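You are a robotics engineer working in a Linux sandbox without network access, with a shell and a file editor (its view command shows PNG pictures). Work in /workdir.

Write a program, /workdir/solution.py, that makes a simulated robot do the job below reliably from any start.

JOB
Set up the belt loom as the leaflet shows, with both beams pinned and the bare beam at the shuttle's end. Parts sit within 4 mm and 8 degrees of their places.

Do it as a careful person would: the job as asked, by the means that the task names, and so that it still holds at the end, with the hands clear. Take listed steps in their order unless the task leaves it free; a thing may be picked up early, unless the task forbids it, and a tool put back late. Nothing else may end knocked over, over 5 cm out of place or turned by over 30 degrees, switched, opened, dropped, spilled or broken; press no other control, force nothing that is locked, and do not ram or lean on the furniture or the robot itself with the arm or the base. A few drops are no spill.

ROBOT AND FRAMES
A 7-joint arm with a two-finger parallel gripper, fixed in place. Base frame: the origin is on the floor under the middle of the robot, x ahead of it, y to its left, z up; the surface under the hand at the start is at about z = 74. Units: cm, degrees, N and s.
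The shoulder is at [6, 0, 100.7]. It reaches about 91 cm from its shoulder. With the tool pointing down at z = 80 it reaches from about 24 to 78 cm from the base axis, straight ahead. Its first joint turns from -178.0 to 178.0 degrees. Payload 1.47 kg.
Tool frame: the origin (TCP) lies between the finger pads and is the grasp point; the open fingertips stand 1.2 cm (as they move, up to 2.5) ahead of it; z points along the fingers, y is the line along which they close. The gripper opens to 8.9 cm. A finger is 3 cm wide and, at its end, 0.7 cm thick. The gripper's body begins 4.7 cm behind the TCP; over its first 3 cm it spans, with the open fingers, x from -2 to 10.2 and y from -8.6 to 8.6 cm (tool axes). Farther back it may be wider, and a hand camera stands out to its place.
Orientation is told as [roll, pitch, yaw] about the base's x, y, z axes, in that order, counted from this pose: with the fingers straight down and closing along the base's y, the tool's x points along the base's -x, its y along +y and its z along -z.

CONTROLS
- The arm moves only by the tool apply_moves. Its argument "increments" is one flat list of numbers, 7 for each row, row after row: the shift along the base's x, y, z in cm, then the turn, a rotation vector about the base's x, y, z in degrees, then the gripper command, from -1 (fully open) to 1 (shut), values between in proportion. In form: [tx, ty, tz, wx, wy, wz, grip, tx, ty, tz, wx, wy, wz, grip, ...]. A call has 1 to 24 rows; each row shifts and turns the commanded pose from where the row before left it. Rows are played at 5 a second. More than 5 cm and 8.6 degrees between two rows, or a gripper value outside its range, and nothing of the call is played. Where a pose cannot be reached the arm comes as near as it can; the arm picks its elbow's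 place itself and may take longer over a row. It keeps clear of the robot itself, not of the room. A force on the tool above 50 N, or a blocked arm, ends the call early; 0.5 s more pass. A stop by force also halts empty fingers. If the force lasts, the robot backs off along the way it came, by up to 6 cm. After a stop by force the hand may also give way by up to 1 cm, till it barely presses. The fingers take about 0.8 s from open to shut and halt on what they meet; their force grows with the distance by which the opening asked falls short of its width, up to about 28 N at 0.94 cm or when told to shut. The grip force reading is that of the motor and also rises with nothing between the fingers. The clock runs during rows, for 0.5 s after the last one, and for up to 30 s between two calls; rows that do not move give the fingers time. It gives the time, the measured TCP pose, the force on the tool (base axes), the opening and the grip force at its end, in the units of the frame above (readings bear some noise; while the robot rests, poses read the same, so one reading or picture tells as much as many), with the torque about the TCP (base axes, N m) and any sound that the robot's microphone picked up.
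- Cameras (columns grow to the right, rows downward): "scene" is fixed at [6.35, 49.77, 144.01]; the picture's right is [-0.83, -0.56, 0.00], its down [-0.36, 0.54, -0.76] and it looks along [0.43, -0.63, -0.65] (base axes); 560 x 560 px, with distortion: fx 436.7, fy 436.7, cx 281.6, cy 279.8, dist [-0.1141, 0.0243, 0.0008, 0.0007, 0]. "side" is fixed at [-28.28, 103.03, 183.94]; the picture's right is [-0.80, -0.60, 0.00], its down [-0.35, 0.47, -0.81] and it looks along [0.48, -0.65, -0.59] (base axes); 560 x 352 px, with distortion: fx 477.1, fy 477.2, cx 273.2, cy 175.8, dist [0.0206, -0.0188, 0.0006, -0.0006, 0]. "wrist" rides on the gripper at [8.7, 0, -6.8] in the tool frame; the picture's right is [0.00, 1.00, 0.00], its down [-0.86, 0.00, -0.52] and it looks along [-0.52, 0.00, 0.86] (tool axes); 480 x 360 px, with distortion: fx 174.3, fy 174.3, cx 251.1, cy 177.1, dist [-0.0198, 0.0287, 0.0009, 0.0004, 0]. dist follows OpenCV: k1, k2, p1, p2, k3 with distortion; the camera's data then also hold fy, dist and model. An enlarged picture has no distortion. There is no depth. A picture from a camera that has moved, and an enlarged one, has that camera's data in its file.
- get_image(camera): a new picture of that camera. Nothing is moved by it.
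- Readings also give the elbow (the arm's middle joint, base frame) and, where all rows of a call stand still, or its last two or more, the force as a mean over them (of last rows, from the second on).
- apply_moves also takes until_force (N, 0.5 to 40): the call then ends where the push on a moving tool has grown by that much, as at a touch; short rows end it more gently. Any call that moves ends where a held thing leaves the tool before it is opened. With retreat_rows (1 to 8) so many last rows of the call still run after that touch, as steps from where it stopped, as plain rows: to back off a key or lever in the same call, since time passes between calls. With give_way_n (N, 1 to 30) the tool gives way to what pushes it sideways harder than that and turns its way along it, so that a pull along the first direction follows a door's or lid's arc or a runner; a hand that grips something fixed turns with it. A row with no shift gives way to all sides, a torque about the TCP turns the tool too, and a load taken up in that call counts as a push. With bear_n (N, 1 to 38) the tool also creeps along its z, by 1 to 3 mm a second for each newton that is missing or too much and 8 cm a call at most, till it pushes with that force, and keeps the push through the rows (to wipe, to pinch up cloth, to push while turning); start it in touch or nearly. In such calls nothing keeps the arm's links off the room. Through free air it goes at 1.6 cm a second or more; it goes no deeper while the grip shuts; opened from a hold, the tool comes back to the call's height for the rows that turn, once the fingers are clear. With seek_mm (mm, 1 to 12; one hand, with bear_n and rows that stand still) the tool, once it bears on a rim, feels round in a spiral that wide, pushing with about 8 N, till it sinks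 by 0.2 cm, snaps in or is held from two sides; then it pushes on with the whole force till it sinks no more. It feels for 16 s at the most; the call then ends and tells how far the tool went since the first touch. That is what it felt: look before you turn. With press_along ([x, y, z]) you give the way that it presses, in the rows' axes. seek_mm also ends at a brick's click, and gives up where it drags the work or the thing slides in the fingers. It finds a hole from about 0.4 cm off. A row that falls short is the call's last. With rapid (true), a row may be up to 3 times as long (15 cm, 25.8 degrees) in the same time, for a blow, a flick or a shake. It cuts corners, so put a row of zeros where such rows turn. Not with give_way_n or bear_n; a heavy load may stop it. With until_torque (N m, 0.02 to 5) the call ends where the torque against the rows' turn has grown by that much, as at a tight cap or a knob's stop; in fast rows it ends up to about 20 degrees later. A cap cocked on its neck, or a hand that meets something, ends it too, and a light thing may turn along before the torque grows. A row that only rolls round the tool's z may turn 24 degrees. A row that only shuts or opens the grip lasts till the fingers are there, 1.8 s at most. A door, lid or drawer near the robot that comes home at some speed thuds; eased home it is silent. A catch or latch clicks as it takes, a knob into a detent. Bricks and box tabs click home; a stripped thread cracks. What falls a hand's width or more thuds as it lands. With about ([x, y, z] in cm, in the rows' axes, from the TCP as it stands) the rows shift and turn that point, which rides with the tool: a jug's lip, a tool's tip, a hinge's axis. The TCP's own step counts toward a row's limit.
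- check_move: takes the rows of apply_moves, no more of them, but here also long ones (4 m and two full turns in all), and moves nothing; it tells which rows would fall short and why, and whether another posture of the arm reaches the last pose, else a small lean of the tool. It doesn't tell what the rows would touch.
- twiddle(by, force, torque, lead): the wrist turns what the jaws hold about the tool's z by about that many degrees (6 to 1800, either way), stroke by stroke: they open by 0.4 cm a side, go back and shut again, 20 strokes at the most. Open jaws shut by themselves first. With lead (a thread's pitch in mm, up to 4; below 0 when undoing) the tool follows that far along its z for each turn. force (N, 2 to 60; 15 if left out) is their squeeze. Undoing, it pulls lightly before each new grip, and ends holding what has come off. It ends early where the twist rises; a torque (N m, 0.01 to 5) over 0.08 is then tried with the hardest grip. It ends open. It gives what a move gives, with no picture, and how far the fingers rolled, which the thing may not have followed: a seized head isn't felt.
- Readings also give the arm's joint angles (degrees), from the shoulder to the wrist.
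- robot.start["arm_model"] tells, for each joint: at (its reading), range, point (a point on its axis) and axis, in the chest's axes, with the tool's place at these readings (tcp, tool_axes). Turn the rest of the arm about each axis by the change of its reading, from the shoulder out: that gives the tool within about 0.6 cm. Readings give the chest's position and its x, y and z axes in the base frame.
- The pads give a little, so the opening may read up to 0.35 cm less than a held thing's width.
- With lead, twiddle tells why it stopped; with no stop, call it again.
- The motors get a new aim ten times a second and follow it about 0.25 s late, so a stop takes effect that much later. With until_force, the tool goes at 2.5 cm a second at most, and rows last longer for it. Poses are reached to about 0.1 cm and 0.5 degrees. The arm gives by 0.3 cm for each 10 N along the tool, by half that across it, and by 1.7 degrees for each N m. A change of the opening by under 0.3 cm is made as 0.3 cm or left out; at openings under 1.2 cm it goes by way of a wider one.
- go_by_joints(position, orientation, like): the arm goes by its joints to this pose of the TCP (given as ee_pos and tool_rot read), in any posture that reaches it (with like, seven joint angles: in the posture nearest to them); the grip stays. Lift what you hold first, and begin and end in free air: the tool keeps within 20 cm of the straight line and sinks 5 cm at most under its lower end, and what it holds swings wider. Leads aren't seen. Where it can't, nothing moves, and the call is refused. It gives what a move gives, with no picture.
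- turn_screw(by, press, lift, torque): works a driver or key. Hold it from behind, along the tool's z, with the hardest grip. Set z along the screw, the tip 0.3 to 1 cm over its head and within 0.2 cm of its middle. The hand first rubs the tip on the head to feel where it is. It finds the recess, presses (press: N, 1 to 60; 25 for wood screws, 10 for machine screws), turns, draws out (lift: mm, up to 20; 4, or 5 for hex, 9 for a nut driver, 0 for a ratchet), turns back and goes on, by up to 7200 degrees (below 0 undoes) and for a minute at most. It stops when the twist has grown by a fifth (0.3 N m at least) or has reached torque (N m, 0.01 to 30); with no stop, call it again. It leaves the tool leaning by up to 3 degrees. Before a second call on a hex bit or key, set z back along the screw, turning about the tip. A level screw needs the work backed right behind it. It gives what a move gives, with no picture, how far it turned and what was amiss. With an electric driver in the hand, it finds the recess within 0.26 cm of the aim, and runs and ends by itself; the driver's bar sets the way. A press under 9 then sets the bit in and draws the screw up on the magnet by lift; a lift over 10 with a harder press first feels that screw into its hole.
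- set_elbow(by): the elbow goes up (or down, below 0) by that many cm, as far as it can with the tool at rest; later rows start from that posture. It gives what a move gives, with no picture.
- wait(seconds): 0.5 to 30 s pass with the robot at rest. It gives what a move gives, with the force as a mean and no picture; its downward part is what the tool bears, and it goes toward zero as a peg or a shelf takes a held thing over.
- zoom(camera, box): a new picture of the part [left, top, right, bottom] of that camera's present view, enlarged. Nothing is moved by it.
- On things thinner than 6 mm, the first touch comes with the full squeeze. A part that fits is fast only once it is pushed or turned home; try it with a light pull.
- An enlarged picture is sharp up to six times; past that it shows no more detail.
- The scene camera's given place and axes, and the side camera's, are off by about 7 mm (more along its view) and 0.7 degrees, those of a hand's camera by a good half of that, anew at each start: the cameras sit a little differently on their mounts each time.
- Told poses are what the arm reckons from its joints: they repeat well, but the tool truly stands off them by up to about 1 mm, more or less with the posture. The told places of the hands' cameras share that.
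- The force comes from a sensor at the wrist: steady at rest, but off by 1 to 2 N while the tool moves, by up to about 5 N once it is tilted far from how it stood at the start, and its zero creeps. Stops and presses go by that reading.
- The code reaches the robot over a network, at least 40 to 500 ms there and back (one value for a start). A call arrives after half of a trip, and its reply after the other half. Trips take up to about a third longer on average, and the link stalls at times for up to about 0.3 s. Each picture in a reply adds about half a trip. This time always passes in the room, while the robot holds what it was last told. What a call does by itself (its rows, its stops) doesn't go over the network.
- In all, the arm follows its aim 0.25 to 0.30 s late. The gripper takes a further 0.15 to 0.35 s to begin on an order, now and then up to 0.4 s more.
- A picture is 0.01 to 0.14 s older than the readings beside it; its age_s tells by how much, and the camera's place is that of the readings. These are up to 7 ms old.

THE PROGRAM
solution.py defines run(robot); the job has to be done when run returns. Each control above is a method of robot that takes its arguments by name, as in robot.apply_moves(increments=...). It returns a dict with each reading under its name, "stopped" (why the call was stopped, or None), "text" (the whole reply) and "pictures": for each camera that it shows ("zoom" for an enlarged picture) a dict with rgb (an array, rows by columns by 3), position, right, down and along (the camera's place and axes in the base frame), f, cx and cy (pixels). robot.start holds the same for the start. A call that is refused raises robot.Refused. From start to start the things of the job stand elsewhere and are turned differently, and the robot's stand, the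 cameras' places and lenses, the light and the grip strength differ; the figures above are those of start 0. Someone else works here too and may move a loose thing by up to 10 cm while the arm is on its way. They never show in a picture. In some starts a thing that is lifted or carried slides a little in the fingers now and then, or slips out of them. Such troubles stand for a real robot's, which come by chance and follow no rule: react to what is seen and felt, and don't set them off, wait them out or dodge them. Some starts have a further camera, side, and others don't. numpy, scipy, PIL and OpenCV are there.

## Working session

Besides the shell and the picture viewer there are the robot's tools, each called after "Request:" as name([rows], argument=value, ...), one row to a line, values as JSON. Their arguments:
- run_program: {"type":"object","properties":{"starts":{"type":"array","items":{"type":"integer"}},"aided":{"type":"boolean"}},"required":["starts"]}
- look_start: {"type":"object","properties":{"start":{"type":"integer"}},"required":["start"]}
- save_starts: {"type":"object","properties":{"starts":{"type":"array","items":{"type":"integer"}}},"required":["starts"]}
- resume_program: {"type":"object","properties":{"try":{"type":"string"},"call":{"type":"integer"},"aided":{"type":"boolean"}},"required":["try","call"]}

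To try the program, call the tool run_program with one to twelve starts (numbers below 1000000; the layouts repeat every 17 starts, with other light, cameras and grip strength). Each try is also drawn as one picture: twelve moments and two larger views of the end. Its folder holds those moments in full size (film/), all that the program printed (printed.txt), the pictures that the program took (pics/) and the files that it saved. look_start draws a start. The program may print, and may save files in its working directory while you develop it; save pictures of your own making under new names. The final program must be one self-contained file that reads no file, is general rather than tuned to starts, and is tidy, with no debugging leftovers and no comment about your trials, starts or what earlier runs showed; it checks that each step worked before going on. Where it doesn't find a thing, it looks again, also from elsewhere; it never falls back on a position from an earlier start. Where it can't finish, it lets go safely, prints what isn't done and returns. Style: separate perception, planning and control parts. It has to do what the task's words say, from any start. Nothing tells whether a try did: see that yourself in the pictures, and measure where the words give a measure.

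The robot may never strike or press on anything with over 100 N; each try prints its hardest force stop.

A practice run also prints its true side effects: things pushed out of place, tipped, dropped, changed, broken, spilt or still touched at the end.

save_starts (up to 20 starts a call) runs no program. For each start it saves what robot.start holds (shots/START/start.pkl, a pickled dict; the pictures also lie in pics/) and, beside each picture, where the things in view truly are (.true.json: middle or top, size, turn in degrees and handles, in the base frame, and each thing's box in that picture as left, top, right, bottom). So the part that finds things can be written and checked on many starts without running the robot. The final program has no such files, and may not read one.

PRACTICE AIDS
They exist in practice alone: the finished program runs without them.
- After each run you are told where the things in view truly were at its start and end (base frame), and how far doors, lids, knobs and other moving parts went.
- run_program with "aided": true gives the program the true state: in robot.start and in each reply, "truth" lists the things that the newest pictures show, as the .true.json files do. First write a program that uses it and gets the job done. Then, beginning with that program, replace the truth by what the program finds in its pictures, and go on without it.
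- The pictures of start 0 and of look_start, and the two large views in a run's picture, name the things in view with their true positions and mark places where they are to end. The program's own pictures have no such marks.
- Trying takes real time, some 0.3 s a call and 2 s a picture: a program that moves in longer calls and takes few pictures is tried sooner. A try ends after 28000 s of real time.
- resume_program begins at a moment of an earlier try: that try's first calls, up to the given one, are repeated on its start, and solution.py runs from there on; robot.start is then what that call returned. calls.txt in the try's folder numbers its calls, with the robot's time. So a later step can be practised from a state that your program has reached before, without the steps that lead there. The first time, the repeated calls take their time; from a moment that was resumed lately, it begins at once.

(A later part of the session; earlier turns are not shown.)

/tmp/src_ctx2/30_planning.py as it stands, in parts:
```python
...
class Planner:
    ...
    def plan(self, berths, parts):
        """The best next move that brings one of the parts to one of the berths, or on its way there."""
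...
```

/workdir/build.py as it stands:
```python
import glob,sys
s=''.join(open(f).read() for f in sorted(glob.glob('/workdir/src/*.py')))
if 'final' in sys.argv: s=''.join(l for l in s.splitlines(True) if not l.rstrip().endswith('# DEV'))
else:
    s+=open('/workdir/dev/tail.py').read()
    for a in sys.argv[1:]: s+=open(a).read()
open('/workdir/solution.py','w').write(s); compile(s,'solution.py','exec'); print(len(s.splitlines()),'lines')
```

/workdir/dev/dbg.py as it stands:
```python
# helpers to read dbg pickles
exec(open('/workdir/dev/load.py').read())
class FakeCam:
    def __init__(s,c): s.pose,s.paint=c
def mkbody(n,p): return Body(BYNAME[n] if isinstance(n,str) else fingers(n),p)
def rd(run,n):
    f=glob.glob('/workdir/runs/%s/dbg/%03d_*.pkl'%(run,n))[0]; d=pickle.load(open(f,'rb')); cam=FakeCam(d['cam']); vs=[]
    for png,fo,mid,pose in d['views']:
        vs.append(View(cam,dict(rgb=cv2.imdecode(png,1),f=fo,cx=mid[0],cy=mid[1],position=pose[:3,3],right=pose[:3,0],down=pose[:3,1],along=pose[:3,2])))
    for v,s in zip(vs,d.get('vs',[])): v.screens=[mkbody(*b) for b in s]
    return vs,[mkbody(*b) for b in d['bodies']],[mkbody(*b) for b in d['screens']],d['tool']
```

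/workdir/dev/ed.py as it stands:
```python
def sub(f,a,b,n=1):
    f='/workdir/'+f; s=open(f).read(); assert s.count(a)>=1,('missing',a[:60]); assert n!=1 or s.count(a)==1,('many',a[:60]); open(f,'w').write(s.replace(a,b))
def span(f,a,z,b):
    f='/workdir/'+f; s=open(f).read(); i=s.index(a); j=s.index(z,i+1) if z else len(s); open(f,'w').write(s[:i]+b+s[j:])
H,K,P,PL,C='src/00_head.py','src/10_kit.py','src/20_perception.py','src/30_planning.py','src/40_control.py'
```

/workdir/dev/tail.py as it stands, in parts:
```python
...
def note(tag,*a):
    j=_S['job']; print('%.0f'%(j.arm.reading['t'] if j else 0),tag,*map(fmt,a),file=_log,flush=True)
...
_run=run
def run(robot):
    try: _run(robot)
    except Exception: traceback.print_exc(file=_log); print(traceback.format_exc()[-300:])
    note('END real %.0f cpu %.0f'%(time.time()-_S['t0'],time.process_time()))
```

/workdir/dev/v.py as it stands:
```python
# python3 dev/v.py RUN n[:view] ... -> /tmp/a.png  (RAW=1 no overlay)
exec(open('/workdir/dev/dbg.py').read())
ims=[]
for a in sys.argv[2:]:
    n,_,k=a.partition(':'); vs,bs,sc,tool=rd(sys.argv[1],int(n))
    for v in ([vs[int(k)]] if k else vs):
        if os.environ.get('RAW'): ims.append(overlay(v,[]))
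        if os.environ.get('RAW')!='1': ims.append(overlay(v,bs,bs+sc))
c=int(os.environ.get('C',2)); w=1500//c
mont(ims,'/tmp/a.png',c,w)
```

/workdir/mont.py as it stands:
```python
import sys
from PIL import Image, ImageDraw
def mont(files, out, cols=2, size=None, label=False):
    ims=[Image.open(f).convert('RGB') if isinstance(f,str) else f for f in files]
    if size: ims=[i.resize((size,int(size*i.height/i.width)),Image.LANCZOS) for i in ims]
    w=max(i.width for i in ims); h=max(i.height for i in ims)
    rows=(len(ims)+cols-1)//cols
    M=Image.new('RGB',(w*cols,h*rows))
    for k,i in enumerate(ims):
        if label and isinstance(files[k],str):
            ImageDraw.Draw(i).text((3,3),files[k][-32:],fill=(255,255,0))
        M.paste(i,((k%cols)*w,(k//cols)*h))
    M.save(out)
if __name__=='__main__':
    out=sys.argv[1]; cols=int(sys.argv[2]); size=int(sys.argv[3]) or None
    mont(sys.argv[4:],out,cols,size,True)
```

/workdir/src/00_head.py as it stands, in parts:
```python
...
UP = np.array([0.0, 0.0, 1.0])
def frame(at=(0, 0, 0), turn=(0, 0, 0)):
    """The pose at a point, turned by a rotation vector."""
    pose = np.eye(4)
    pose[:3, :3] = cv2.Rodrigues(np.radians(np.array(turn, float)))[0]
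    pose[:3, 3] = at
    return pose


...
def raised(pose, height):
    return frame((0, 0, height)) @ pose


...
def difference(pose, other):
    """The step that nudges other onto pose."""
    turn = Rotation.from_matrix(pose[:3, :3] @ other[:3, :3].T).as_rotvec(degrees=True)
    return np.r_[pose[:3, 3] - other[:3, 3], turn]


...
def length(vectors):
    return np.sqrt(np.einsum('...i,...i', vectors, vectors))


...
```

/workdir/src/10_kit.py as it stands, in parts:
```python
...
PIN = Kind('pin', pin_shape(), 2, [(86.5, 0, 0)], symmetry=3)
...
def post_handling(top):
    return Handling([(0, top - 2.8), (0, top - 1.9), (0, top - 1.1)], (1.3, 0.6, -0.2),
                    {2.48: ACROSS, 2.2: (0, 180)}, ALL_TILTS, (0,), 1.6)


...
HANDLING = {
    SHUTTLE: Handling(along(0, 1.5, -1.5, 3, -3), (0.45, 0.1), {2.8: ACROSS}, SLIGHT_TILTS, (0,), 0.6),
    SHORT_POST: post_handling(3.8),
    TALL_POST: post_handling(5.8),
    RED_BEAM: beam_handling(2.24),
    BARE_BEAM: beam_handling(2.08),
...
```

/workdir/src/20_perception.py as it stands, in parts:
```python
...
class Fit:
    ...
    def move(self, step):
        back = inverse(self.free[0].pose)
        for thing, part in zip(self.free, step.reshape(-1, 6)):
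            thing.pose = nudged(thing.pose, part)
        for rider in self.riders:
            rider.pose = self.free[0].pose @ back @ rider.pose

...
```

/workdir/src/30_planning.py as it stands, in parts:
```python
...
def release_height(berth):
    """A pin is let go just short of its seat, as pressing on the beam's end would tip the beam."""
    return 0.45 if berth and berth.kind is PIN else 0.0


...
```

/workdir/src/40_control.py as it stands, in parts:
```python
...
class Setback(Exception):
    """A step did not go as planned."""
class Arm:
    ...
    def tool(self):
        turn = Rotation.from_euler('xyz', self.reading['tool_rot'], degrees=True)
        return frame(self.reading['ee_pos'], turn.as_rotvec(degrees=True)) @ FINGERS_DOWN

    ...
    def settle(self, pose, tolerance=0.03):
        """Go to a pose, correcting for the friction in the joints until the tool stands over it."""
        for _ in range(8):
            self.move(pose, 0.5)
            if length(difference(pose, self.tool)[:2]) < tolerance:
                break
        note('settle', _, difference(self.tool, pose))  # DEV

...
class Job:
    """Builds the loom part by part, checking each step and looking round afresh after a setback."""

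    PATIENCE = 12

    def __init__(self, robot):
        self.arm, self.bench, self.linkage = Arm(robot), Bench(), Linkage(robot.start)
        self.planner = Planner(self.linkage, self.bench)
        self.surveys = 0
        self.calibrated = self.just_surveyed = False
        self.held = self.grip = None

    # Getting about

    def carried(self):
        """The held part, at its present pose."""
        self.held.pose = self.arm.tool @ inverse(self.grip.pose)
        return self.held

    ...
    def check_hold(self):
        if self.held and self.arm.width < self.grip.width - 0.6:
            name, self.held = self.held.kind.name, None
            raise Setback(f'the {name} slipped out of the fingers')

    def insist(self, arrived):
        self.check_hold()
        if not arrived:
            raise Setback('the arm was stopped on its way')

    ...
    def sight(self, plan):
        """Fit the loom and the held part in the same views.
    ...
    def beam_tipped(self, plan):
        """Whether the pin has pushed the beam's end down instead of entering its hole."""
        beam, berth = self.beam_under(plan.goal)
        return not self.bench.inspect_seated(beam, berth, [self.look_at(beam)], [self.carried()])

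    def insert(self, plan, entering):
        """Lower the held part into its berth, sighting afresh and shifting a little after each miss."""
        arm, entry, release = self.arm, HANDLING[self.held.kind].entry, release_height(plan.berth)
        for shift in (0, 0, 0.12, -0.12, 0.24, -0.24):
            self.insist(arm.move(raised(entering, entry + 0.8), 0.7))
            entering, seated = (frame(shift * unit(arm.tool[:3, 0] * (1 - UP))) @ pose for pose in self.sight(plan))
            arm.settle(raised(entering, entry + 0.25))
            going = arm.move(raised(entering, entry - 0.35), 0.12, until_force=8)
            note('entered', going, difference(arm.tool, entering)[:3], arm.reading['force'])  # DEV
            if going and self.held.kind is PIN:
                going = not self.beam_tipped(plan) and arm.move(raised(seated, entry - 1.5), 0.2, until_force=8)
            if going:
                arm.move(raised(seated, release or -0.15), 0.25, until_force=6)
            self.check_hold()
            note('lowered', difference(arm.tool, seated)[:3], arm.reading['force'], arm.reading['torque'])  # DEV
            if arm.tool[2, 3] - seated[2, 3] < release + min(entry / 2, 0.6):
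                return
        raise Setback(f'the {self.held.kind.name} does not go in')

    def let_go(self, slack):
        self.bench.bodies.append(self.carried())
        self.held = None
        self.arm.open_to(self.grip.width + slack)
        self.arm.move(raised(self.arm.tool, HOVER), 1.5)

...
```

```bash
cd /workdir && python3 - <<'E'
import re
for l in open('runs/008_start0/log.txt'):
    if ' EXP ' in l: print('\n'+l.strip(),end=': '); k=0
    elif ' X ' in l:
        v=list(map(float,re.findall(r'-?\d+\.\d+',l))); k+=1
        if k>=3: print('[%d %d z%d|%.1f %.1f %.1f]'%(round(v[0]*100),round(v[1]*100),round(v[2]*100),*v[3:6]),end='')
print()
E
grep "stranger\|lowered\|SETB\|final\|END\|calibr\|Error" runs/008_start0/log.txt | cut -c1-140
```

```text
87 EXP (0 0): [-2 -2 z9|0.1 -0.0 0.6][-2 1 z23|0.2 -0.0 0.5][-2 -2 z33|-0.3 -0.2 0.3][-2 -2 z32|-0.3 -0.1 0.4][-2 -1 z43|-0.3 -0.1 0.3][-2 0 z55|-0.1 0.0 0.2][-2 -3 z65|-0.2 -0.1 0.2]
103 EXP (0.08 0): [9 0 z9|-0.0 -0.0 0.3][7 -2 z16|-1.0 -0.2 -1.0][3 -3 z19|-1.2 0.1 -2.2][2 -1 z21|-1.9 -0.3 -3.5][-1 -3 z24|-2.6 1.1 -5.8][-1 -4 z24|-2.5 1.6 -6.2][-1 -4 z24|-2.8 2.4 -7.9]
119 EXP (-0.08 0): [-6 3 z9|-0.0 -0.2 0.5][-6 4 z22|-0.1 0.0 0.3][-3 3 z31|0.1 -0.2 0.4][-3 3 z42|-0.0 -0.0 0.5][-6 2 z54|-0.1 0.0 0.2][-6 1 z64|0.0 0.2 0.1][-6 0 z73|-0.1 0.1 0.4]
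140 EXP (0 0.08): [-5 3 z13|0.1 -0.2 0.2][-4 6 z22|0.1 -0.1 0.4][-1 8 z24|-0.6 -1.2 -0.9][-1 6 z25|-0.6 -0.1 -2.7][-4 6 z52|-0.9 -1.1 1.1][-3 8 z55|-1.7 -1.9 -1.3][-5 5 z68|-0.6 -1.0 0.4]
156 EXP (0.15 0): [15 2 z11|-0.1 0.0 0.1][12 3 z17|-0.9 -0.5 -0.5][9 2 z21|-1.2 -0.1 -1.9][5 -3 z26|-1.7 0.5 -3.3][6 -3 z27|-2.4 0.9 -4.3][6 -3 z27|-2.6 1.9 -6.0][6 -3 z27|-2.6 2.7 -7.7]
177 EXP (0 -0.15): [5 -17 z1|-0.4 -0.6 0.5][6 -19 z10|-0.1 -0.1 -0.5][6 -17 z13|-0.1 0.5 -2.3][6 -18 z13|0.4 2.6 -5.0][5 -16 z14|-0.3 2.5 -5.9][5 -17 z15|0.2 4.4 -8.2][4 -14 z16|0.2 5.6 -10.1]
193 EXP (-0.25 0): [-25 1 z8|0.1 -0.5 -0.3][-23 0 z12|0.7 -0.2 -1.7][-23 -2 z13|1.7 0.8 -3.8][-15 -4 z19|1.5 0.3 -4.1][-11 -9 z22|2.0 1.6 -5.2][-12 -7 z23|2.4 2.3 -7.1][-11 -8 z23|2.4 3.0 -8.7]
249 EXP (0 0): [-2 -1 z12|0.2 -0.0 0.7][0 -3 z26|0.2 0.2 0.5][0 -2 z35|0.2 0.1 0.5][0 -1 z35|0.1 0.1 0.5][-2 0 z48|-0.1 0.1 0.4][0 -2 z61|-0.2 -0.1 0.3][-1 -1 z70|-0.4 -0.1 0.3]
267 EXP (0.08 0): [11 -1 z15|0.3 -0.1 0.5][11 -1 z15|0.3 0.1 0.5][9 4 z21|-0.1 -0.4 -2.3][9 4 z22|-0.2 -1.2 -4.4][5 3 z22|-0.3 -2.5 -6.7][4 3 z23|0.1 -2.9 -8.4][0 -1 z79|-0.9 -0.1 0.9]
289 EXP (-0.08 0): [-6 0 z8|-0.1 0.1 0.6][-6 0 z8|-0.3 0.1 0.6][-5 0 z16|0.1 -0.2 0.4][-5 0 z29|0.1 -0.0 0.6][-5 1 z42|0.0 0.1 0.5][-6 0 z52|-0.3 0.2 0.3][-5 0 z62|-0.3 0.3 0.4]
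306 EXP (0 0.08): [-1 5 z4|0.2 0.2 0.1][-1 9 z15|0.3 0.2 0.3][-2 8 z20|0.4 -0.7 -2.0][-1 5 z20|0.3 -1.3 -4.5][-2 6 z20|0.2 -2.1 -6.6][-1 4 z65|0.3 -0.4 0.5][-1 4 z64|0.3 -0.6 0.4]
323 EXP (0.15 0): [14 0 z10|-0.2 0.2 -0.3][12 0 z14|-0.7 0.1 -1.7][11 1 z14|-1.6 0.2 -3.3][12 5 z15|-1.9 -0.6 -3.9][7 3 z24|-1.9 -0.2 -4.7][6 7 z26|-2.4 -1.9 -7.3][5 8 z26|-2.5 -1.6 -7.0]
344 EXP (0 -0.15): [2 -15 z13|0.3 0.5 0.3][3 -12 z18|0.3 1.0 -0.9][2 -9 z19|0.4 1.0 -2.2][5 -9 z41|0.9 1.1 0.9][0 -9 z47|1.8 1.7 -0.9][4 -8 z58|1.1 1.2 -0.3][1 -10 z66|1.9 2.3 -0.4]
364 EXP (-0.25 0): [-19 -3 z1|0.1 0.1 0.5][-17 0 z10|0.7 -0.1 0.0][-14 0 z14|1.1 0.3 -1.4][-11 7 z20|2.4 -0.7 -3.3][-9 5 z22|2.0 -0.1 -3.5][-11 -1 z58|2.6 0.6 -0.1][-11 4 z70|2.7 -0.0 -0.8]
22 calibrate [0.21 0.25 0.19|-0.1 -0.3 0.2] [48.25 -12.52 75.30|-0.0 -0.0 173.7] 0.79
60 calibrate [0.22 0.25 0.23|-0.1 -0.3 0.2] [48.27 -12.53 75.29|-0.0 0.0 173.7] 0.76
82 stranger 0.00
218 lowered (0.06 0.03 0.04) (-2.00 1.30 4.60) (0.02 0.05 -0.02)
226 stranger 0.00
241 stranger 0.00
388 lowered (0.00 0.02 0.02) (-0.70 0.40 3.30) (-0.03 0.09 -0.01)
400 final short post (-0.06 -0.01 -0.03 0.02 -0.08 0.93)
400 final tall post (-0.01 0.03 -0.04 0.37 0.25 -1.18)
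400 END real 407 cpu 61
```

```bash
cd /workdir && cat > /tmp/e.py <<'E'
exec(open('dev/ed.py').read())
span(C,"    def insert(self","    def let_go",'''    def lower(self, plan, entering, seated):
        """Lower the held part into its berth by feel. Tells whether it went in."""
        arm, entry, release = self.arm, HANDLING[self.held.kind].entry, release_height(plan.berth)
        arm.settle(raised(entering, entry + 0.25))
        going = arm.move(raised(entering, entry - 0.35), 0.12, until_force=8)
        note('entered', going, difference(arm.tool, entering)[:3], arm.reading['force'])  # DEV
        if going and self.held.kind is PIN:
            going = not self.beam_tipped(plan) and arm.move(raised(seated, entry - 1.5), 0.2, until_force=8)
        if going:
            arm.move(raised(seated, release or -0.15), 0.25, until_force=6)
        self.check_hold()
        note('lowered', difference(arm.tool, seated)[:3], arm.reading['force'])  # DEV
        return arm.tool[2, 3] - seated[2, 3] < release + min(entry / 2, 0.6)

    def insert(self, plan, entering):
        """Try until the part goes in: each miss is followed by a try where the chamfer pushed it to."""
        for shift in self.SHIFTS:
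            offset = self.arm.tool[:3, :2] @ shift * (1 - UP)
            for _ in range(2):
                self.insist(self.arm.move(raised(entering, HANDLING[self.held.kind].entry + 0.8), 0.7))
                entering, seated = self.sight(plan)
                if self.lower(plan, frame(offset) @ entering, frame(offset) @ seated):
                    return
                offset = np.clip(difference(self.arm.tool, entering)[:3], -0.3, 0.3) * (1 - UP)
        raise Setback(f'the {self.held.kind.name} does not go in')

''')
sub(C,"    PATIENCE = 12\n","    PATIENCE = 12\n    SHIFTS = ((0, 0), (-0.08, 0), (0.08, 0), (-0.2, 0), (0.2, 0), (0, 0.1), (0, -0.1))\n")
sub(K,"ALL_TILTS, (0,), 1.6)","ALL_TILTS, (0,), 1.5)")
sub('dev/tail.py',"def run(robot):\n    try: _run(robot)","""class _Spy:
    def __init__(s,r): s.r=r; s.seen=list(r.start.get('truth') or [])
    def __getattr__(s,n): return getattr(s.r,n)
    def zoom(s,**k):
        a=s.r.zoom(**k); j=_S['job']
        for t in a.get('truth') or []:
            if j.held and t['name'].endswith(j.held.kind.name) and length(j.carried().centre-t['centre'])<3:
                note('truth-held',j.arm.tool[:3,:3].T@(t['centre']-j.held.centre),t['tilt']); continue
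            if not any(t['name']==u['name'] and length(np.subtract(t['centre'],u['centre']))<.25 for u in s.seen):
                s.seen.append(t); note('truth',t['name'],t['centre'],t['yaw'],t['tilt'])
        return a
def run(robot):
    try: _run(_Spy(robot))""")
E
python3 /tmp/e.py; python3 build.py
```

```text
1820 lines
```

Request:
run_program(starts=[35,36,37,38,39,40], aided=true)

```text
start 35: the program ran to its end; ended at 842 s after 572 calls; force stops 0; side effects: none; picture: runs/009_start35/film.png
truly, at the start (base frame, cm): loom base middle [45.0, -1.3, 75.3], turned -177.0 degrees; short post middle [42.5, 13.9, 77.8], turned 151.0 degrees; short post middle [60.3, 28.0, 77.8], turned -178.0 degrees; short post middle [39.1, 24.3, 77.8], turned -74.0 degrees; short post middle [50.0, 49.5, 77.8], turned 147.0 degrees; tall post middle [53.0, 30.0, 80.8], turned -99.0 degrees; tall post middle [52.0, 24.1, 80.8], turned -99.0 degrees; red warp beam middle [39.0, -15.3, 75.2], turned -95.0 degrees; bare beam middle [51.1, -21.9, 75.2], turned -81.0 degrees; heddle rod middle [60.1, -32.7, 77.9], turned -98.0 degrees; brass pin middle [56.5, -36.2, 78.9], turned -98.0 degrees; brass pin middle [62.5, -37.1, 78.9], turned -98.0 degrees; weaving shuttle middle [37.4, 41.0, 75.2], turned 40.0 degrees; pin rack middle [59.9, -34.2, 75.8], turned -98.0 degrees
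truly, at the end (base frame, cm): loom base middle [45.0, -1.3, 75.3], turned -177.0 degrees; short post middle [58.3, 4.1, 78.8], turned -177.0 degrees; short post middle [31.7, -6.7, 78.8], turned 3.0 degrees; short post middle [31.3, 2.8, 78.8], turned -177.0 degrees; short post middle [58.8, -5.5, 78.8], turned -177.0 degrees; tall post middle [47.8, -6.0, 80.8], turned 3.0 degrees; tall post middle [47.3, 3.6, 80.8], turned 3.0 degrees; red warp beam middle [58.6, -0.6, 81.0], turned 3.0 degrees; bare beam middle [31.5, -1.7, 81.0], turned 3.0 degrees; heddle rod middle [47.5, -1.2, 84.8], turned 3.0 degrees; brass pin middle [58.2, 7.2, 79.7], turned 3.0 degrees; brass pin middle [31.1, 6.0, 79.7], turned -63.0 degrees; weaving shuttle middle [39.6, -1.6, 77.2], turned 3.0 degrees; pin rack middle [59.9, -34.2, 75.8], turned -98.0 degrees; leaflet middle [77.6, 7.2, 87.3], turned -84.0 degrees; post rack middle [50.0, 30.5, 75.3], turned -99.0 degrees

start 36: the program ran to its end; ended at 728 s after 483 calls; force stops 0; side effects: none; picture: runs/009_start36/film.png
truly, at the start (base frame, cm): loom base middle [45.5, -11.7, 75.3], turned 5.0 degrees; short post middle [63.1, 3.2, 77.8], turned -31.0 degrees; short post middle [69.5, 4.9, 77.8], turned -35.0 degrees; short post middle [56.8, 35.3, 77.8], turned -62.0 degrees; short post middle [46.1, 34.4, 77.8], turned -129.0 degrees; tall post middle [60.5, 16.2, 80.8], turned -85.0 degrees; tall post middle [61.0, 10.2, 80.8], turned -85.0 degrees; red warp beam middle [50.0, -27.7, 75.2], turned 104.0 degrees; bare beam middle [51.2, -37.4, 75.2], turned -92.0 degrees; heddle rod middle [47.3, -46.0, 77.9], turned -75.0 degrees; brass pin middle [45.5, -50.7, 78.9], turned -75.0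 degrees; brass pin middle [51.3, -49.1, 78.9], turned -75.0 degrees; weaving shuttle middle [38.4, 15.3, 75.2], turned -4.0 degrees; post rack middle [57.5, 15.9, 75.3], turned -85.0 degrees
truly, at the end (base frame, cm): loom base middle [45.5, -11.7, 75.3], turned 5.0 degrees; short post middle [58.5, -5.7, 78.8], turned 5.0 degrees; short post middle [59.4, -15.3, 78.8], turned -175.0 degrees; short post middle [31.6, -8.2, 78.8], turned -175.0 degrees; short post middle [32.5, -17.8, 78.8], turned 5.0 degrees; tall post middle [43.4, -16.8, 80.8], turned 5.0 degrees; tall post middle [42.6, -7.2, 80.8], turned -174.0 degrees; red warp beam middle [32.1, -13.0, 81.0], turned -175.0 degrees; bare beam middle [59.0, -10.6, 81.0], turned 5.0 degrees; heddle rod middle [43.0, -12.0, 84.8], turned -174.0 degrees; brass pin middle [59.6, -18.3, 79.7], turned -115.0 degrees; brass pin middle [32.8, -20.7, 79.7], turned 66.0 degrees; weaving shuttle middle [51.0, -11.2, 77.2], turned 5.0 degrees; pin rack middle [47.7, -47.5, 75.8], turned -75.0 degrees; post rack middle [57.5, 15.9, 75.3], turned -85.0 degrees; leaflet middle [84.2, -4.9, 87.3], turned -86.0 degrees

start 37: the program ran to its end; ended at 662 s after 528 calls; force stops 0; side effects: none; picture: runs/009_start37/film.png
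truly, at the start (base frame, cm): loom base middle [48.5, 3.0, 75.3], turned 11.0 degrees; short post middle [66.8, 26.1, 77.8], turned -36.0 degrees; short post middle [43.4, 19.1, 77.8], turned 66.0 degrees; short post middle [65.2, 18.8, 77.8], turned 15.0 degrees; short post middle [68.3, 43.3, 77.8], turned 37.0 degrees; tall post middle [59.1, 31.1, 80.8], turned -93.0 degrees; tall post middle [58.8, 25.1, 80.8], turned -93.0 degrees; red warp beam middle [55.5, -12.8, 75.2], turned -90.0 degrees; bare beam middle [60.4, -17.6, 75.2], turned -90.0 degrees; heddle rod middle [67.7, -32.0, 77.9], turned -107.0 degrees; brass pin middle [63.6, -34.9, 78.9], turned -107.0 degrees; brass pin middle [69.4, -36.7, 78.9], turned -107.0 degrees; weaving shuttle middle [40.0, 41.1, 75.2], turned 116.0 degrees
truly, at the end (base frame, cm): loom base middle [48.5, 3.0, 75.3], turned 11.0 degrees; short post middle [62.7, 0.9, 78.8], turned -169.0 degrees; short post middle [34.3, 5.1, 78.8], turned 11.0 degrees; short post middle [36.2, -4.3, 78.8], turned -169.0 degrees; short post middle [60.9, 10.4, 78.8], turned 11.0 degrees; tall post middle [45.2, 7.3, 80.8], turned -169.0 degrees; tall post middle [47.0, -2.2, 80.8], turned -168.0 degrees; red warp beam middle [35.3, 0.5, 81.0], turned 11.0 degrees; bare beam middle [61.8, 5.6, 81.0], turned 11.0 degrees; heddle rod middle [46.1, 2.6, 84.8], turned -169.0 degrees; brass pin middle [36.8, -7.2, 79.7], turned 162.0 degrees; brass pin middle [63.3, -2.1, 79.7], turned -80.0 degrees; weaving shuttle middle [53.9, 4.0, 77.2], turned 11.0 degrees; leaflet middle [83.8, 7.0, 87.3], turned -93.0 degrees; pin rack middle [67.2, -33.4, 75.8], turned -107.0 degrees; post rack middle [56.1, 31.2, 75.3], turned -93.0 degrees

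start 38: the program ran to its end; ended at 620 s after 462 calls; force stops 0; side effects: none; picture: runs/009_start38/film.png
truly, at the start (base frame, cm): loom base middle [48.4, 5.2, 75.3], turned -5.0 degrees; short post middle [61.1, 47.6, 77.8], turned -160.0 degrees; short post middle [42.2, 39.5, 77.8], turned 6.0 degrees; short post middle [46.8, 44.6, 77.8], turned 84.0 degrees; short post middle [63.4, 43.2, 77.8], turned -178.0 degrees; tall post middle [56.6, 29.8, 80.8], turned -99.0 degrees; tall post middle [55.7, 23.8, 80.8], turned -99.0 degrees; red warp beam middle [60.0, -8.8, 75.2], turned -89.0 degrees; bare beam middle [51.3, -14.1, 75.2], turned -90.0 degrees; heddle rod middle [63.0, -29.5, 77.9], turned -96.0 degrees; brass pin middle [59.6, -33.1, 78.9], turned -96.0 degrees; brass pin middle [65.5, -33.8, 78.9], turned -96.0 degrees; weaving shuttle middle [39.4, 27.7, 75.2], turned 150.0 degrees; post rack middle [53.6, 30.2, 75.3], turned -99.0 degrees
truly, at the end (base frame, cm): loom base middle [48.4, 5.2, 75.3], turned -5.0 degrees; short post middle [62.3, 8.9, 78.8], turned 175.0 degrees; short post middle [34.6, 1.6, 78.8], turned -5.0 degrees; short post middle [35.4, 11.1, 78.8], turned -5.0 degrees; short post middle [61.5, -0.7, 78.8], turned -5.0 degrees; tall post middle [46.4, 10.2, 80.8], turned -5.0 degrees; tall post middle [45.5, 0.7, 80.8], turned -5.0 degrees; red warp beam middle [35.0, 6.3, 81.0], turned -5.0 degrees; bare beam middle [61.9, 4.3, 81.0], turned -5.0 degrees; heddle rod middle [46.0, 5.4, 84.8], turned 175.0 degrees; brass pin middle [34.4, -1.5, 79.7], turned 42.0 degrees; brass pin middle [61.2, -3.6, 79.7], turned -171.0 degrees; weaving shuttle middle [53.9, 4.8, 77.2], turned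 175.0 degrees; pin rack middle [62.8, -31.0, 75.8], turned -96.0 degrees; post rack middle [53.6, 30.2, 75.3], turned -99.0 degrees; leaflet middle [89.4, 1.6, 87.3], turned -90.0 degrees

start 39: the program ran to its end; ended at 670 s after 531 calls; force stops 0; side effects: none; picture: runs/009_start39/film.png
truly, at the start (base frame, cm): loom base middle [54.8, -4.3, 75.3], turned -88.0 degrees; short post middle [71.5, 24.3, 77.8], turned -131.0 degrees; short post middle [43.2, 32.4, 77.8], turned 72.0 degrees; short post middle [33.2, 12.8, 77.8], turned -148.0 degrees; short post middle [65.3, 16.2, 77.8], turned -55.0 degrees; tall post middle [58.9, 25.7, 80.8], turned -93.0 degrees; tall post middle [58.6, 19.7, 80.8], turned -93.0 degrees; red warp beam middle [40.6, -26.5, 75.2], turned -87.0 degrees; bare beam middle [55.1, -31.9, 75.2], turned -91.0 degrees; heddle rod middle [56.2, -40.2, 77.9], turned -81.0 degrees; brass pin middle [53.9, -44.6, 78.9], turned -81.0 degrees; brass pin middle [59.8, -43.7, 78.9], turned -81.0 degrees; weaving shuttle middle [33.4, -4.2, 75.2], turned -14.0 degrees; post rack middle [55.9, 25.9, 75.3], turned -93.0 degrees
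truly, at the end (base frame, cm): loom base middle [54.8, -4.3, 75.3], turned -88.0 degrees; short post middle [60.2, -17.7, 78.8], turned -88.0 degrees; short post middle [59.0, 9.3, 78.8], turned -87.0 degrees; short post middle [49.5, 9.0, 78.8], turned -88.0 degrees; short post middle [50.6, -18.0, 78.8], turned -88.0 degrees; tall post middle [59.5, -1.6, 80.8], turned -87.0 degrees; tall post middle [49.9, -2.0, 80.8], turned -88.0 degrees; red warp beam middle [54.3, 9.2, 81.0], turned -88.0 degrees; bare beam middle [55.3, -17.9, 81.0], turned -88.0 degrees; heddle rod middle [54.6, -1.8, 84.8], turned -87.0 degrees; brass pin middle [46.5, 8.9, 79.7], turned -29.0 degrees; brass pin middle [47.4, -18.2, 79.7], turned -148.0 degrees; weaving shuttle middle [55.1, -9.8, 77.2], turned 92.0 degrees; leaflet middle [81.9, -3.9, 87.3], turned -101.0 degrees; pin rack middle [56.4, -41.7, 75.8], turned -81.0 degrees; post rack middle [55.9, 25.9, 75.3], turned -93.0 degrees

start 40: the program ran to its end; ended at 703 s after 454 calls; force stops 0; side effects: none; picture: runs/009_start40/film.png
truly, at the start (base frame, cm): loom base middle [50.6, 6.7, 75.3], turned -91.0 degrees; short post middle [69.4, 35.9, 77.8], turned -82.0 degrees; short post middle [63.9, 13.2, 77.8], turned 150.0 degrees; short post middle [41.3, 33.3, 77.8], turned 51.0 degrees; short post middle [34.5, 15.1, 77.8], turned 139.0 degrees; tall post middle [55.0, 34.0, 80.8], turned -90.0 degrees; tall post middle [55.0, 28.0, 80.8], turned -90.0 degrees; red warp beam middle [53.1, -14.3, 75.2], turned -83.0 degrees; bare beam middle [48.0, -20.9, 75.2], turned -88.0 degrees; heddle rod middle [44.7, -29.1, 77.9], turned -83.0 degrees; brass pin middle [42.2, -33.4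, 78.9], turned -83.0 degrees; brass pin middle [48.1, -32.7, 78.9], turned -83.0 degrees; weaving shuttle middle [29.0, 28.1, 75.2], turned -124.0 degrees; post rack middle [52.0, 34.0, 75.3], turned -90.0 degrees
truly, at the end (base frame, cm): loom base middle [50.6, 6.7, 75.3], turned -91.0 degrees; short post middle [55.7, 20.1, 78.8], turned -91.0 degrees; short post middle [46.1, 20.3, 78.8], turned -91.0 degrees; short post middle [45.4, -6.7, 78.8], turned 89.0 degrees; short post middle [55.1, -6.9, 78.8], turned 89.0 degrees; tall post middle [55.5, 9.1, 80.8], turned 89.0 degrees; tall post middle [45.9, 9.3, 80.8], turned -91.0 degrees; red warp beam middle [50.9, 20.2, 81.0], turned -91.0 degrees; bare beam middle [50.4, -6.8, 81.0], turned -91.0 degrees; heddle rod middle [50.7, 9.2, 84.8], turned 89.0 degrees; brass pin middle [43.1, 20.3, 79.7], turned -34.0 degrees; brass pin middle [42.6, -6.7, 79.7], turned 0.0 degrees; weaving shuttle middle [50.4, 1.2, 77.2], turned -91.0 degrees; leaflet middle [77.1, 9.4, 87.3], turned -89.0 degrees; pin rack middle [44.9, -30.6, 75.8], turned -83.0 degrees; post rack middle [52.0, 34.0, 75.3], turned -90.0 degrees
```

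```bash
cd /workdir; mkdir -p keep; cp -r src keep/src_009; cat > dev/s.py <<'E'
import sys,glob,re
num=lambda l:list(map(float,re.findall(r'-?\d+\.\d+',l)))
for f in sorted(glob.glob('/workdir/runs/%s*/log.txt'%sys.argv[1])):
    L=open(f).read().splitlines(); print('##',f.split('/')[-2],L[-1]); seq=[]; mins={}; ev=[]
    lo=lambda k,v:mins.__setitem__(k,min(mins.get(k,9),v))
    for l in L:
        w=l.split()
        if len(w)<2: continue
        if w[1]=='====': seq.append([w[3][:3]+('' if w[-1]=='True' else '>T'),0])
        elif w[1]=='lowered': seq[-1][1]+=1
        elif w[1]=='SETBACK' or 'Error' in l: ev.append(l[:110])
        elif w[1]=='held':
            v=num(l); lo('held',max(v[6],v[10]))
            if v[10]>v[6]+.02 and (abs(v[7])>.2 or abs(v[8])>.2 or abs(v[9])>2): ev.append('%s slid %s %s %.2f>%.2f'%(w[0],seq[-1][0],v[7:10],v[10],v[6]))
        elif w[1]=='inspect': v=num(l); lo('insp',v[-2]); lo('edge',v[-1])
        elif w[1]=='base': lo('base',num(l)[-1])
        elif w[1]=='found': lo('found',num(l)[-1])
        elif w[1]=='stranger' and num(l)[0]>1: ev.append(l)
        elif w[1]=='final' and 'None' not in l:
            v=num(l); d=sum(x*x for x in v[:3])**.5; lo('-final',-round(d,2))
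    print(' '.join('%s%s'%(a,'' if n==1 else '*%d'%n) for a,n in seq),mins)
    if ev: print('  '+'\n  '.join(ev[:int(sys.argv[2]) if len(sys.argv)>2 else 10]))
E
python3 dev/s.py 009
```

```text
## 009_start35 841 END real 863 cpu 131
shu*0 shu sho sho*2 sho*0 sho*3 sho*3 tal tal*0 tal red bar pin pin pin*0 pin*0 hed {'found': 0.13, 'insp': 0.24, 'edge': 0.29, 'held': 0.6, 'base': 0.53, '-final': -0.31}
  89 SETBACK the shuttle slipped out of the fingers
  239 slid sho [-0.07, 0.32, -0.22] 0.78>0.65
  239 slid sho [-0.07, 0.32, -0.19] 0.78>0.65
  290 slid sho [0.01, 0.63, 0.34] 0.78>0.44
  290 slid sho [0.01, 0.63, 0.41] 0.77>0.44
  446 SETBACK the tall post is not where it was seen
  707 SETBACK the pin is not where it was put
  752 SETBACK the pin is not where it was seen
## 009_start36 727 END real 740 cpu 93
shu sho sho sho sho*4 tal tal red bar pin pin hed {'found': 0.37, 'insp': 0.45, 'edge': 0.55, 'held': 0.59, 'base': 0.51, '-final': -0.17}
## 009_start37 662 END real 732 cpu 98
shu sho*8 sho sho*2 sho tal tal red bar pin pin hed {'found': 0.48, 'insp': 0.51, 'edge': 0.51, 'held': 0.57, 'base': 0.5, '-final': -0.11}
## 009_start38 620 END real 702 cpu 118
shu sho*2 sho sho sho tal tal*0 tal red bar pin pin hed {'found': 0.49, 'insp': 0.46, 'edge': 0.46, 'held': 0.57, 'base': 0.56, '-final': -0.2}
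  323 SETBACK the tall post is not where it was seen
## 009_start39 670 END real 748 cpu 120
shu sho*2 sho*3 sho*3 sho tal tal red bar pin pin*0 pin hed {'found': 0.03, 'insp': 0.43, 'edge': 0.49, 'held': 0.55, 'base': 0.54, '-final': -0.15}
  522 SETBACK the pin is not where it was seen
## 009_start40 702 END real 740 cpu 108
shu sho*2 sho*3 sho sho tal tal red bar pin pin hed {'found': 0.46, 'insp': 0.48, 'edge': 0.49, 'held': 0.58, 'base': 0.47, '-final': -0.14}
  355 SETBACK the tall post is not where it was put
  568 slid pin [-0.35, 0.1, -3.23] 0.70>0.64
  568 slid pin [-0.34, 0.1, -3.11] 0.70>0.64
  574 slid pin [0.23, -0.07, 3.32] 0.72>0.63
```

```bash
cd /workdir && cat > dev/l.sh <<'E'
#!/bin/bash
# l.sh RUN t0 t1 [grep pattern]
awk -v a=$2 -v b=$3 '$1>=a && $1<=b' /workdir/runs/$1/log.txt | grep -a "${4:-.}" | grep -v " settle \| stopped " | cut -c1-${W:-135}
E
chmod +x dev/l.sh; dev/l.sh 009_start35 75 135 "shut\|SETB\|truth\|found\|plan"; echo; dev/l.sh 009_start35 444 447; echo; dev/l.sh 009_start35 700 800 "lowered\|inspect\|SETB\|truth\|found\|plan"; echo; dev/l.sh 009_start38 321 323; dev/l.sh 009_start39 520 522;  dev/l.sh 009_start40 355 355; grep -h "found.* 0.[0-3][0-9]$" runs/009_start3[69]/log.txt
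```

```text
75 guess shuttle [37.46 41.10 75.20|-0.6 0.3 40.4] 0.88
75 inspect shuttle [37.46 41.10 75.20|-0.6 0.3 40.4] (-0.08 0.16 0.06 -0.08 -0.21 0.11) 0.88 0.91
77 guess shuttle [37.45 41.13 75.22|-0.5 0.2 40.4] 0.87
77 inspect shuttle [37.45 41.13 75.22|-0.5 0.2 40.4] (-0.00 0.03 0.02 0.11 0.01 -0.01) 0.87 0.90
84 shut 2.79 (0.50 -0.10 0.00)
89 SETBACK the shuttle slipped out of the fingers
95 truth weaving shuttle (38.50 39.10 75.20) 31.00 0
116 guess shuttle [38.64 38.79 75.26|-132.1 89.6 80.6] 0.00
116 guess shuttle [38.68 39.09 75.14|-0.4 -0.1 30.4] 0.56
116 guess shuttle [38.96 38.92 75.26|-171.4 89.8 -138.1] 0.00
116 guess shuttle [38.67 39.09 75.14|0.4 0.0 -149.6] 0.56
116 guess shuttle [39.71 37.10 75.32|-55.0 89.9 162.7] 0.00
116 guess shuttle [38.16 39.70 75.47|164.4 89.8 -154.1] 0.23
116 spot shuttle 0.84 6 [38.67 39.09 75.14|0.4 0.0 -149.6] 0.56
116 found shuttle [38.67 39.09 75.14|0.4 0.0 -149.6] 0.56
116 ==== plan shuttle 0.00 [38.67 39.10 77.19|-180.0 -0.4 -59.6] [39.60 -1.71 79.21|-180.0 -0.0 -87.3] 2.00 2.00 True
132 truth black yarn cake (82.00 48.00 77.00) -90.00 0
132 guess shuttle [38.51 39.12 75.21|-0.1 0.0 -149.1] 0.86
132 inspect shuttle [38.51 39.12 75.21|-0.1 0.0 -149.1] (-0.17 0.04 0.08 0.49 0.26 0.50) 0.86 0.90
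134 guess shuttle [38.53 39.07 75.20|-0.1 0.1 -149.1] 0.84
134 inspect shuttle [38.53 39.07 75.20|-0.1 0.1 -149.1] (0.02 -0.06 -0.01 0.00 -0.06 -0.02) 0.84 0.87

445 stranger 0.00
446 guess tall post [53.04 30.00 80.76|0.2 -0.4 79.2] 0.49
446 guess tall post [52.89 29.84 80.74|-0.6 -0.1 170.7] 0.34
446 guess tall post [53.27 29.91 80.72|-179.4 -0.7 80.8] 0.45
446 guess tall post [53.12 29.75 80.71|178.8 -0.8 171.7] 0.38
446 inspect tall post [53.04 30.00 80.76|0.2 -0.4 79.2] (-0.06 0.03 0.03 -0.67 0.08 -1.77) 0.49 0.49
446 show 41 inspect
446 SETBACK the tall post is not where it was seen

704 lowered (-0.02 0.04 0.48) (0.90 0.50 -0.10)
707 truth bare beam (31.50 -1.70 81.00) 3.00 2
707 truth brass pin (31.10 6.00 79.70) -63.00 2
707 inspect pin [31.23 5.86 80.20|-0.7 -0.3 -42.3] (-0.00 0.09 -0.03 -0.90 0.10 -0.01) 0.24 0.29
707 show 73 inspect
707 SETBACK the pin is not where it was put
736 found pin [29.94 -6.06 77.30|86.5 0.0 18.6] 0.13
736 found pin [30.16 5.27 80.47|10.9 -24.6 -161.2] 0.57
736 ==== plan pin 1.89 [31.60 6.69 85.13|176.5 16.5 36.0] [31.42 5.47 84.81|180.0 -10.0 122.9] 2.00 2.00 True
752 inspect pin [30.15 5.16 80.47|10.8 -24.6 -162.2] (-0.02 -0.11 0.00 0.06 -0.01 -1.11) 0.42 0.45
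752 show 75 inspect
752 SETBACK the pin is not where it was seen
780 found pin [31.13 6.04 79.72|0.4 0.2 -177.5] 0.72
780 ==== plan pin 1.50 [31.11 6.08 85.42|179.6 -0.1 17.5] [31.26 5.71 85.44|-180.0 0.0 152.9] 2.00 2.00 True
793 inspect pin [31.13 6.02 79.72|0.4 0.2 -177.3] (-0.01 -0.02 -0.00 -0.07 -0.03 0.24) 0.68 0.71
793 show 77 inspect
794 ==== plan heddle rod 1.50 [60.05 -32.78 80.39|180.0 -1.0 -8.8] [47.63 -1.28 87.04|180.0 0.0 92.9] 2.00 2.00 True
800 inspect heddle rod [60.20 -32.85 78.14|1.0 -0.0 -98.5] (0.10 -0.07 -0.05 0.00 -0.01 0.29) 0.75 0.76
800 show 78 inspect

322 stranger 0.00
323 guess tall post [56.49 29.72 80.71|0.2 -0.7 79.6] 0.46
323 guess tall post [56.33 29.55 80.69|-1.0 -0.4 171.6] 0.28
323 guess tall post [56.71 29.61 80.67|-179.4 -0.8 81.2] 0.42
323 guess tall post [56.55 29.43 80.68|178.5 -0.7 171.5] 0.43
323 inspect tall post [56.49 29.72 80.71|0.2 -0.7 79.6] (-0.07 -0.01 0.02 -0.43 -0.06 -1.52) 0.46 0.46
323 show 33 inspect
323 SETBACK the tall post is not where it was seen
521 stranger 0.00
522 guess pin [46.56 9.04 80.01|0.7 -0.6 152.4] 0.43
522 inspect pin [46.56 9.04 80.01|0.7 -0.6 152.4] (0.06 0.10 -0.01 -0.13 0.05 0.26) 0.43 0.49
522 show 60 inspect
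522 SETBACK the pin is not where it was seen
355 truth tall post (45.80 9.30 80.80) -92.00 0
355 base (0.02 -0.00 -0.00 0.01 -0.02 0.01) 0.69
355 guess tall post [45.88 9.30 80.83|-0.3 -0.2 -91.9] 0.48
355 guess tall post [45.88 9.31 80.82|-0.3 -0.2 -92.0] 0.48
355 inspect tall post [45.88 9.30 80.83|-0.3 -0.2 -91.9] (0.03 -0.04 0.04 -0.17 0.35 -0.47) 0.48 0.49
355 show 34 inspect
355 check [-2.56 -4.79 5.49|0.1 -0.0 -0.3]
355 SETBACK the tall post is not where it was put
32 found shuttle [38.39 15.30 75.19|-0.2 1.1 -3.9] 0.37
26 found shuttle [33.32 -4.21 75.23|0.2 1.2 -14.5] 0.39
546 found pin [50.65 4.02 77.21|86.5 0.0 -1.4] 0.03
546 found pin [50.49 -3.41 78.69|-0.4 -1.7 109.9] 0.28
```

```bash
cd /workdir && dev/l.sh 009_start35 630 845 " base \|calib"; dev/l.sh 009_start39 440 522 " base \|check\|inspect pin\|lowered"; C=3 python3 dev/v.py 009_start35 41 73:1 73:0; cp /tmp/a.png /tmp/b.png;  C=3 python3 dev/v.py 009_start40 34:0 32:0 31; python3 mont.py /tmp/c.png 1 0 /tmp/b.png /tmp/a.png
```

```text
635 base (0.01 -0.06 -0.01 0.01 0.06 -0.07) 0.62
638 base (0.03 0.04 0.03 -0.02 -0.03 0.05) 0.61
660 base (-0.03 -0.02 -0.03 0.03 0.02 0.02) 0.57
681 base (0.00 -0.06 0.00 0.01 -0.06 0.01) 0.78
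685 base (0.01 0.03 -0.01 -0.01 -0.01 0.06) 0.75
707 base (-0.00 0.01 -0.01 0.00 -0.01 0.02) 0.71
815 base (0.00 0.08 0.00 -0.09 0.05 -0.12) 0.77
818 base (-0.01 0.03 0.00 0.01 0.03 0.00) 0.73
832 base (0.02 -0.05 0.03 -0.02 0.02 0.02) 0.75
841 base (-0.02 -0.05 -0.06 0.05 -0.05 0.01) 0.66
458 base (0.02 0.01 -0.02 0.03 0.00 0.02) 0.59
460 base (-0.02 -0.02 0.00 0.02 0.01 -0.05) 0.70
473 lowered (0.05 -0.04 0.02) (-1.20 1.10 4.10)
477 base (0.01 -0.03 -0.02 -0.03 -0.00 0.01) 0.80
477 check [13.57 0.01 5.70|-0.2 -0.4 0.1]
485 inspect pin [53.86 -44.59 78.92|0.0 0.0 99.6] (-0.01 -0.05 -0.01 0.15 0.10 -0.09) 0.64 0.77
487 inspect pin [53.83 -44.58 78.90|0.1 -0.1 99.6] (-0.02 0.02 -0.01 0.10 0.05 -0.02) 0.67 0.83
499 base (-0.04 0.03 -0.05 0.02 -0.05 0.01) 0.74
502 base (-0.01 -0.01 0.01 -0.00 0.01 -0.10) 0.76
515 lowered (0.02 0.05 0.46) (-0.20 0.50 -0.20)
518 base (0.01 -0.00 0.04 -0.00 0.01 0.03) 0.62
518 inspect pin [46.50 8.94 80.02|0.5 -0.7 152.2] (0.08 0.02 -0.05 -0.12 0.81 -0.02) 0.50 0.58
518 check [-13.56 -7.70 4.76|0.6 -0.7 -120.0]
522 inspect pin [46.56 9.04 80.01|0.7 -0.6 152.4] (0.06 0.10 -0.01 -0.13 0.05 0.26) 0.43 0.49
```

View /tmp/c.png

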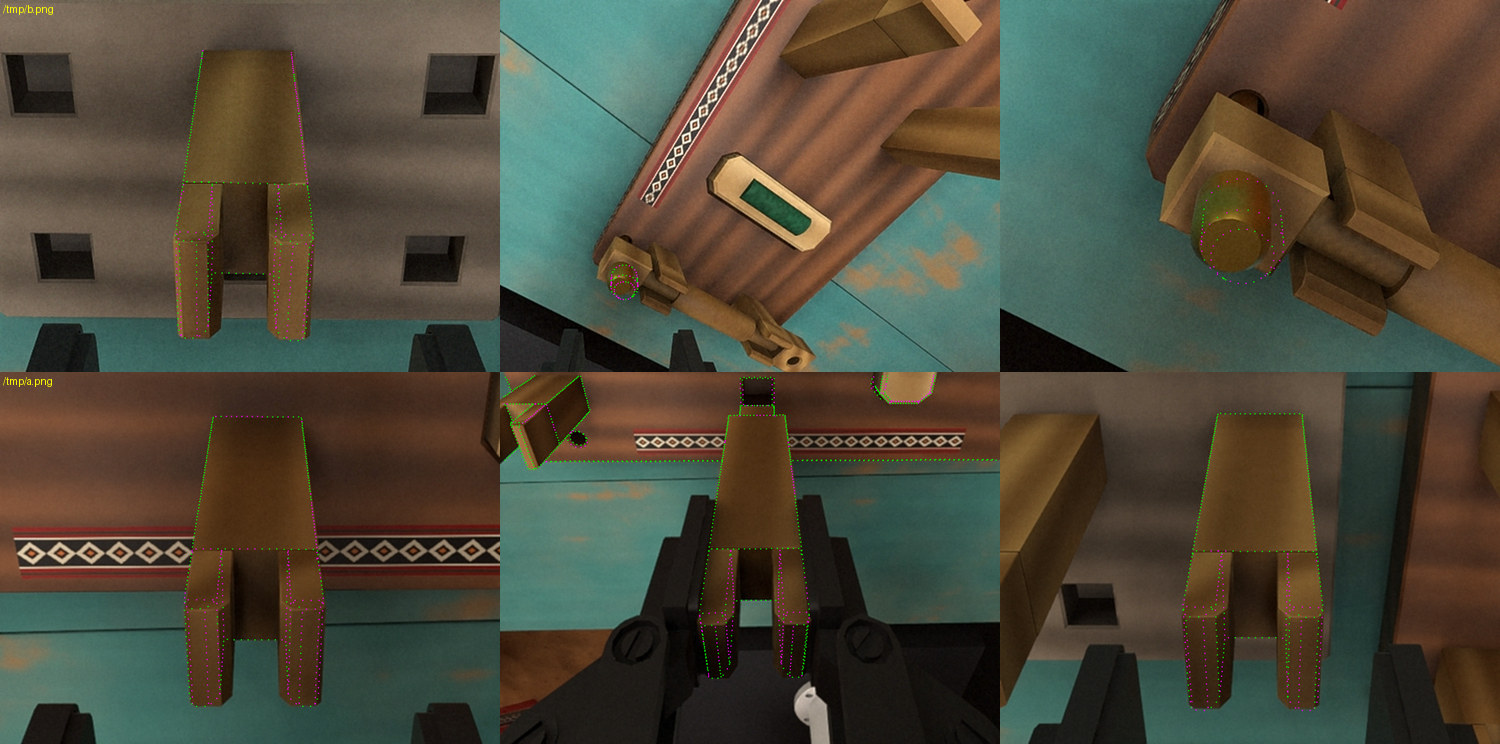

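```bash
cd /workdir && dev/l.sh 009_start35 590 707 "sight (\|check\|inspect .*beam\|lowered\|entered\|truth " | tail -22; grep -h "check" runs/009*/log.txt | awk '{print $3,$4,$5}' | grep " 5.[67][0-9]|\| 4\.[3-9][0-9]|\| 9\.[3-6].|" | tr '\n' ' '
```

```text
609 inspect bare beam [31.56 -2.01 81.02|-0.3 -14.5 2.9] (-0.14 -0.03 -0.08 0.71 -14.24 0.05) 0.82 0.82
609 check [13.59 0.01 5.63|-0.3 -14.5 -179.9]
635 inspect red warp beam [58.61 -0.79 81.08|0.0 14.9 -177.3] (0.04 0.02 0.01 0.30 -0.39 0.02) 0.81 0.85
635 sight (0.14 -0.10 10.29 0.07 0.20 0.00) (-0.33 -0.03 2.48)
638 inspect red warp beam [58.62 -0.75 81.10|0.0 14.8 -177.3] (-0.01 -0.01 -0.01 0.01 0.12 -0.01) 0.82 0.85
638 sight (-0.39 -0.07 7.58 0.38 0.08 -0.04) (-0.33 -0.04 2.48)
649 entered True (0.06 -0.00 6.46) (0.50 0.70 -0.20)
649 inspect red warp beam [58.62 -0.76 81.11|0.1 14.8 -177.3] (-0.01 -0.01 0.00 -0.03 -0.02 -0.02) 0.80 0.83
656 lowered (-0.01 0.04 0.47) (0.20 0.90 0.10)
660 truth brass pin (58.20 7.20 79.70) 3.00 2
660 check [-13.59 -7.82 4.35|-0.2 1.3 -180.0]
664 truth unwrapped soap (102.00 -48.00 76.30) 95.00 0
681 inspect bare beam [31.53 -2.11 81.01|-0.3 -14.3 2.9] (-0.04 0.01 0.01 0.03 0.21 0.04) 0.84 0.84
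681 sight (-0.00 0.01 10.37 0.25 0.81 -0.09) (-0.43 -0.02 2.38)
685 inspect bare beam [31.56 -2.08 81.04|-0.0 -14.3 2.8] (0.03 0.01 0.05 0.21 -0.05 -0.11) 0.84 0.84
685 sight (-0.39 0.01 7.66 0.41 -0.19 -0.15) (-0.39 -0.01 2.45)
696 entered True (0.05 0.02 6.50) (0.70 0.70 -0.20)
696 inspect bare beam [31.57 -2.09 81.05|-0.3 -14.6 2.9] (0.01 -0.01 0.01 -0.19 -0.31 0.06) 0.84 0.85
704 lowered (-0.02 0.04 0.48) (0.90 0.50 -0.10)
707 truth bare beam (31.50 -1.70 81.00) 3.00 2
707 truth brass pin (31.10 6.00 79.70) -63.00 2
707 check [13.53 -7.86 4.90|0.0 0.2 134.8]
[-13.44 0.03 5.71|0.3 [13.59 0.01 5.63|-0.3 [-13.59 -7.82 4.35|-0.2 [13.53 -7.86 4.90|0.0 [-2.46 0.01 9.51|-0.1 [-2.48 -4.78 5.62|-0.1 [-13.54 -0.01 5.72|0.1 [13.45 0.00 5.73|-0.0 [-13.43 -7.81 4.42|0.7 [13.46 -7.81 4.42|0.5 [-2.47 -0.00 9.52|-0.1 [-13.57 0.00 5.65|-0.2 [13.56 0.03 5.71|-0.1 [-13.48 -7.82 4.39|0.2 [13.46 -7.84 4.40|-0.6 [-2.45 -0.00 9.51|0.2 [-13.49 0.02 5.73|-0.1 [13.46 -0.01 5.67|0.0 [-13.41 -7.85 4.41|0.6 [13.48 -7.68 4.39|0.6 [-2.46 -0.01 9.55|-0.1 [-2.50 -4.77 5.63|-0.4 [-13.50 0.05 5.73|0.1 [13.57 0.01 5.70|-0.2 [-13.56 -7.70 4.76|0.6 [13.56 -7.88 4.36|0.1 [-2.51 -0.04 9.58|-0.3 [-13.46 0.14 5.72|-0.1 [13.53 0.02 5.72|0.1 [-13.42 -7.77 4.38|0.9 [13.58 -7.75 4.36|0.9 [-2.58 0.07 9.51|-0.1 
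```

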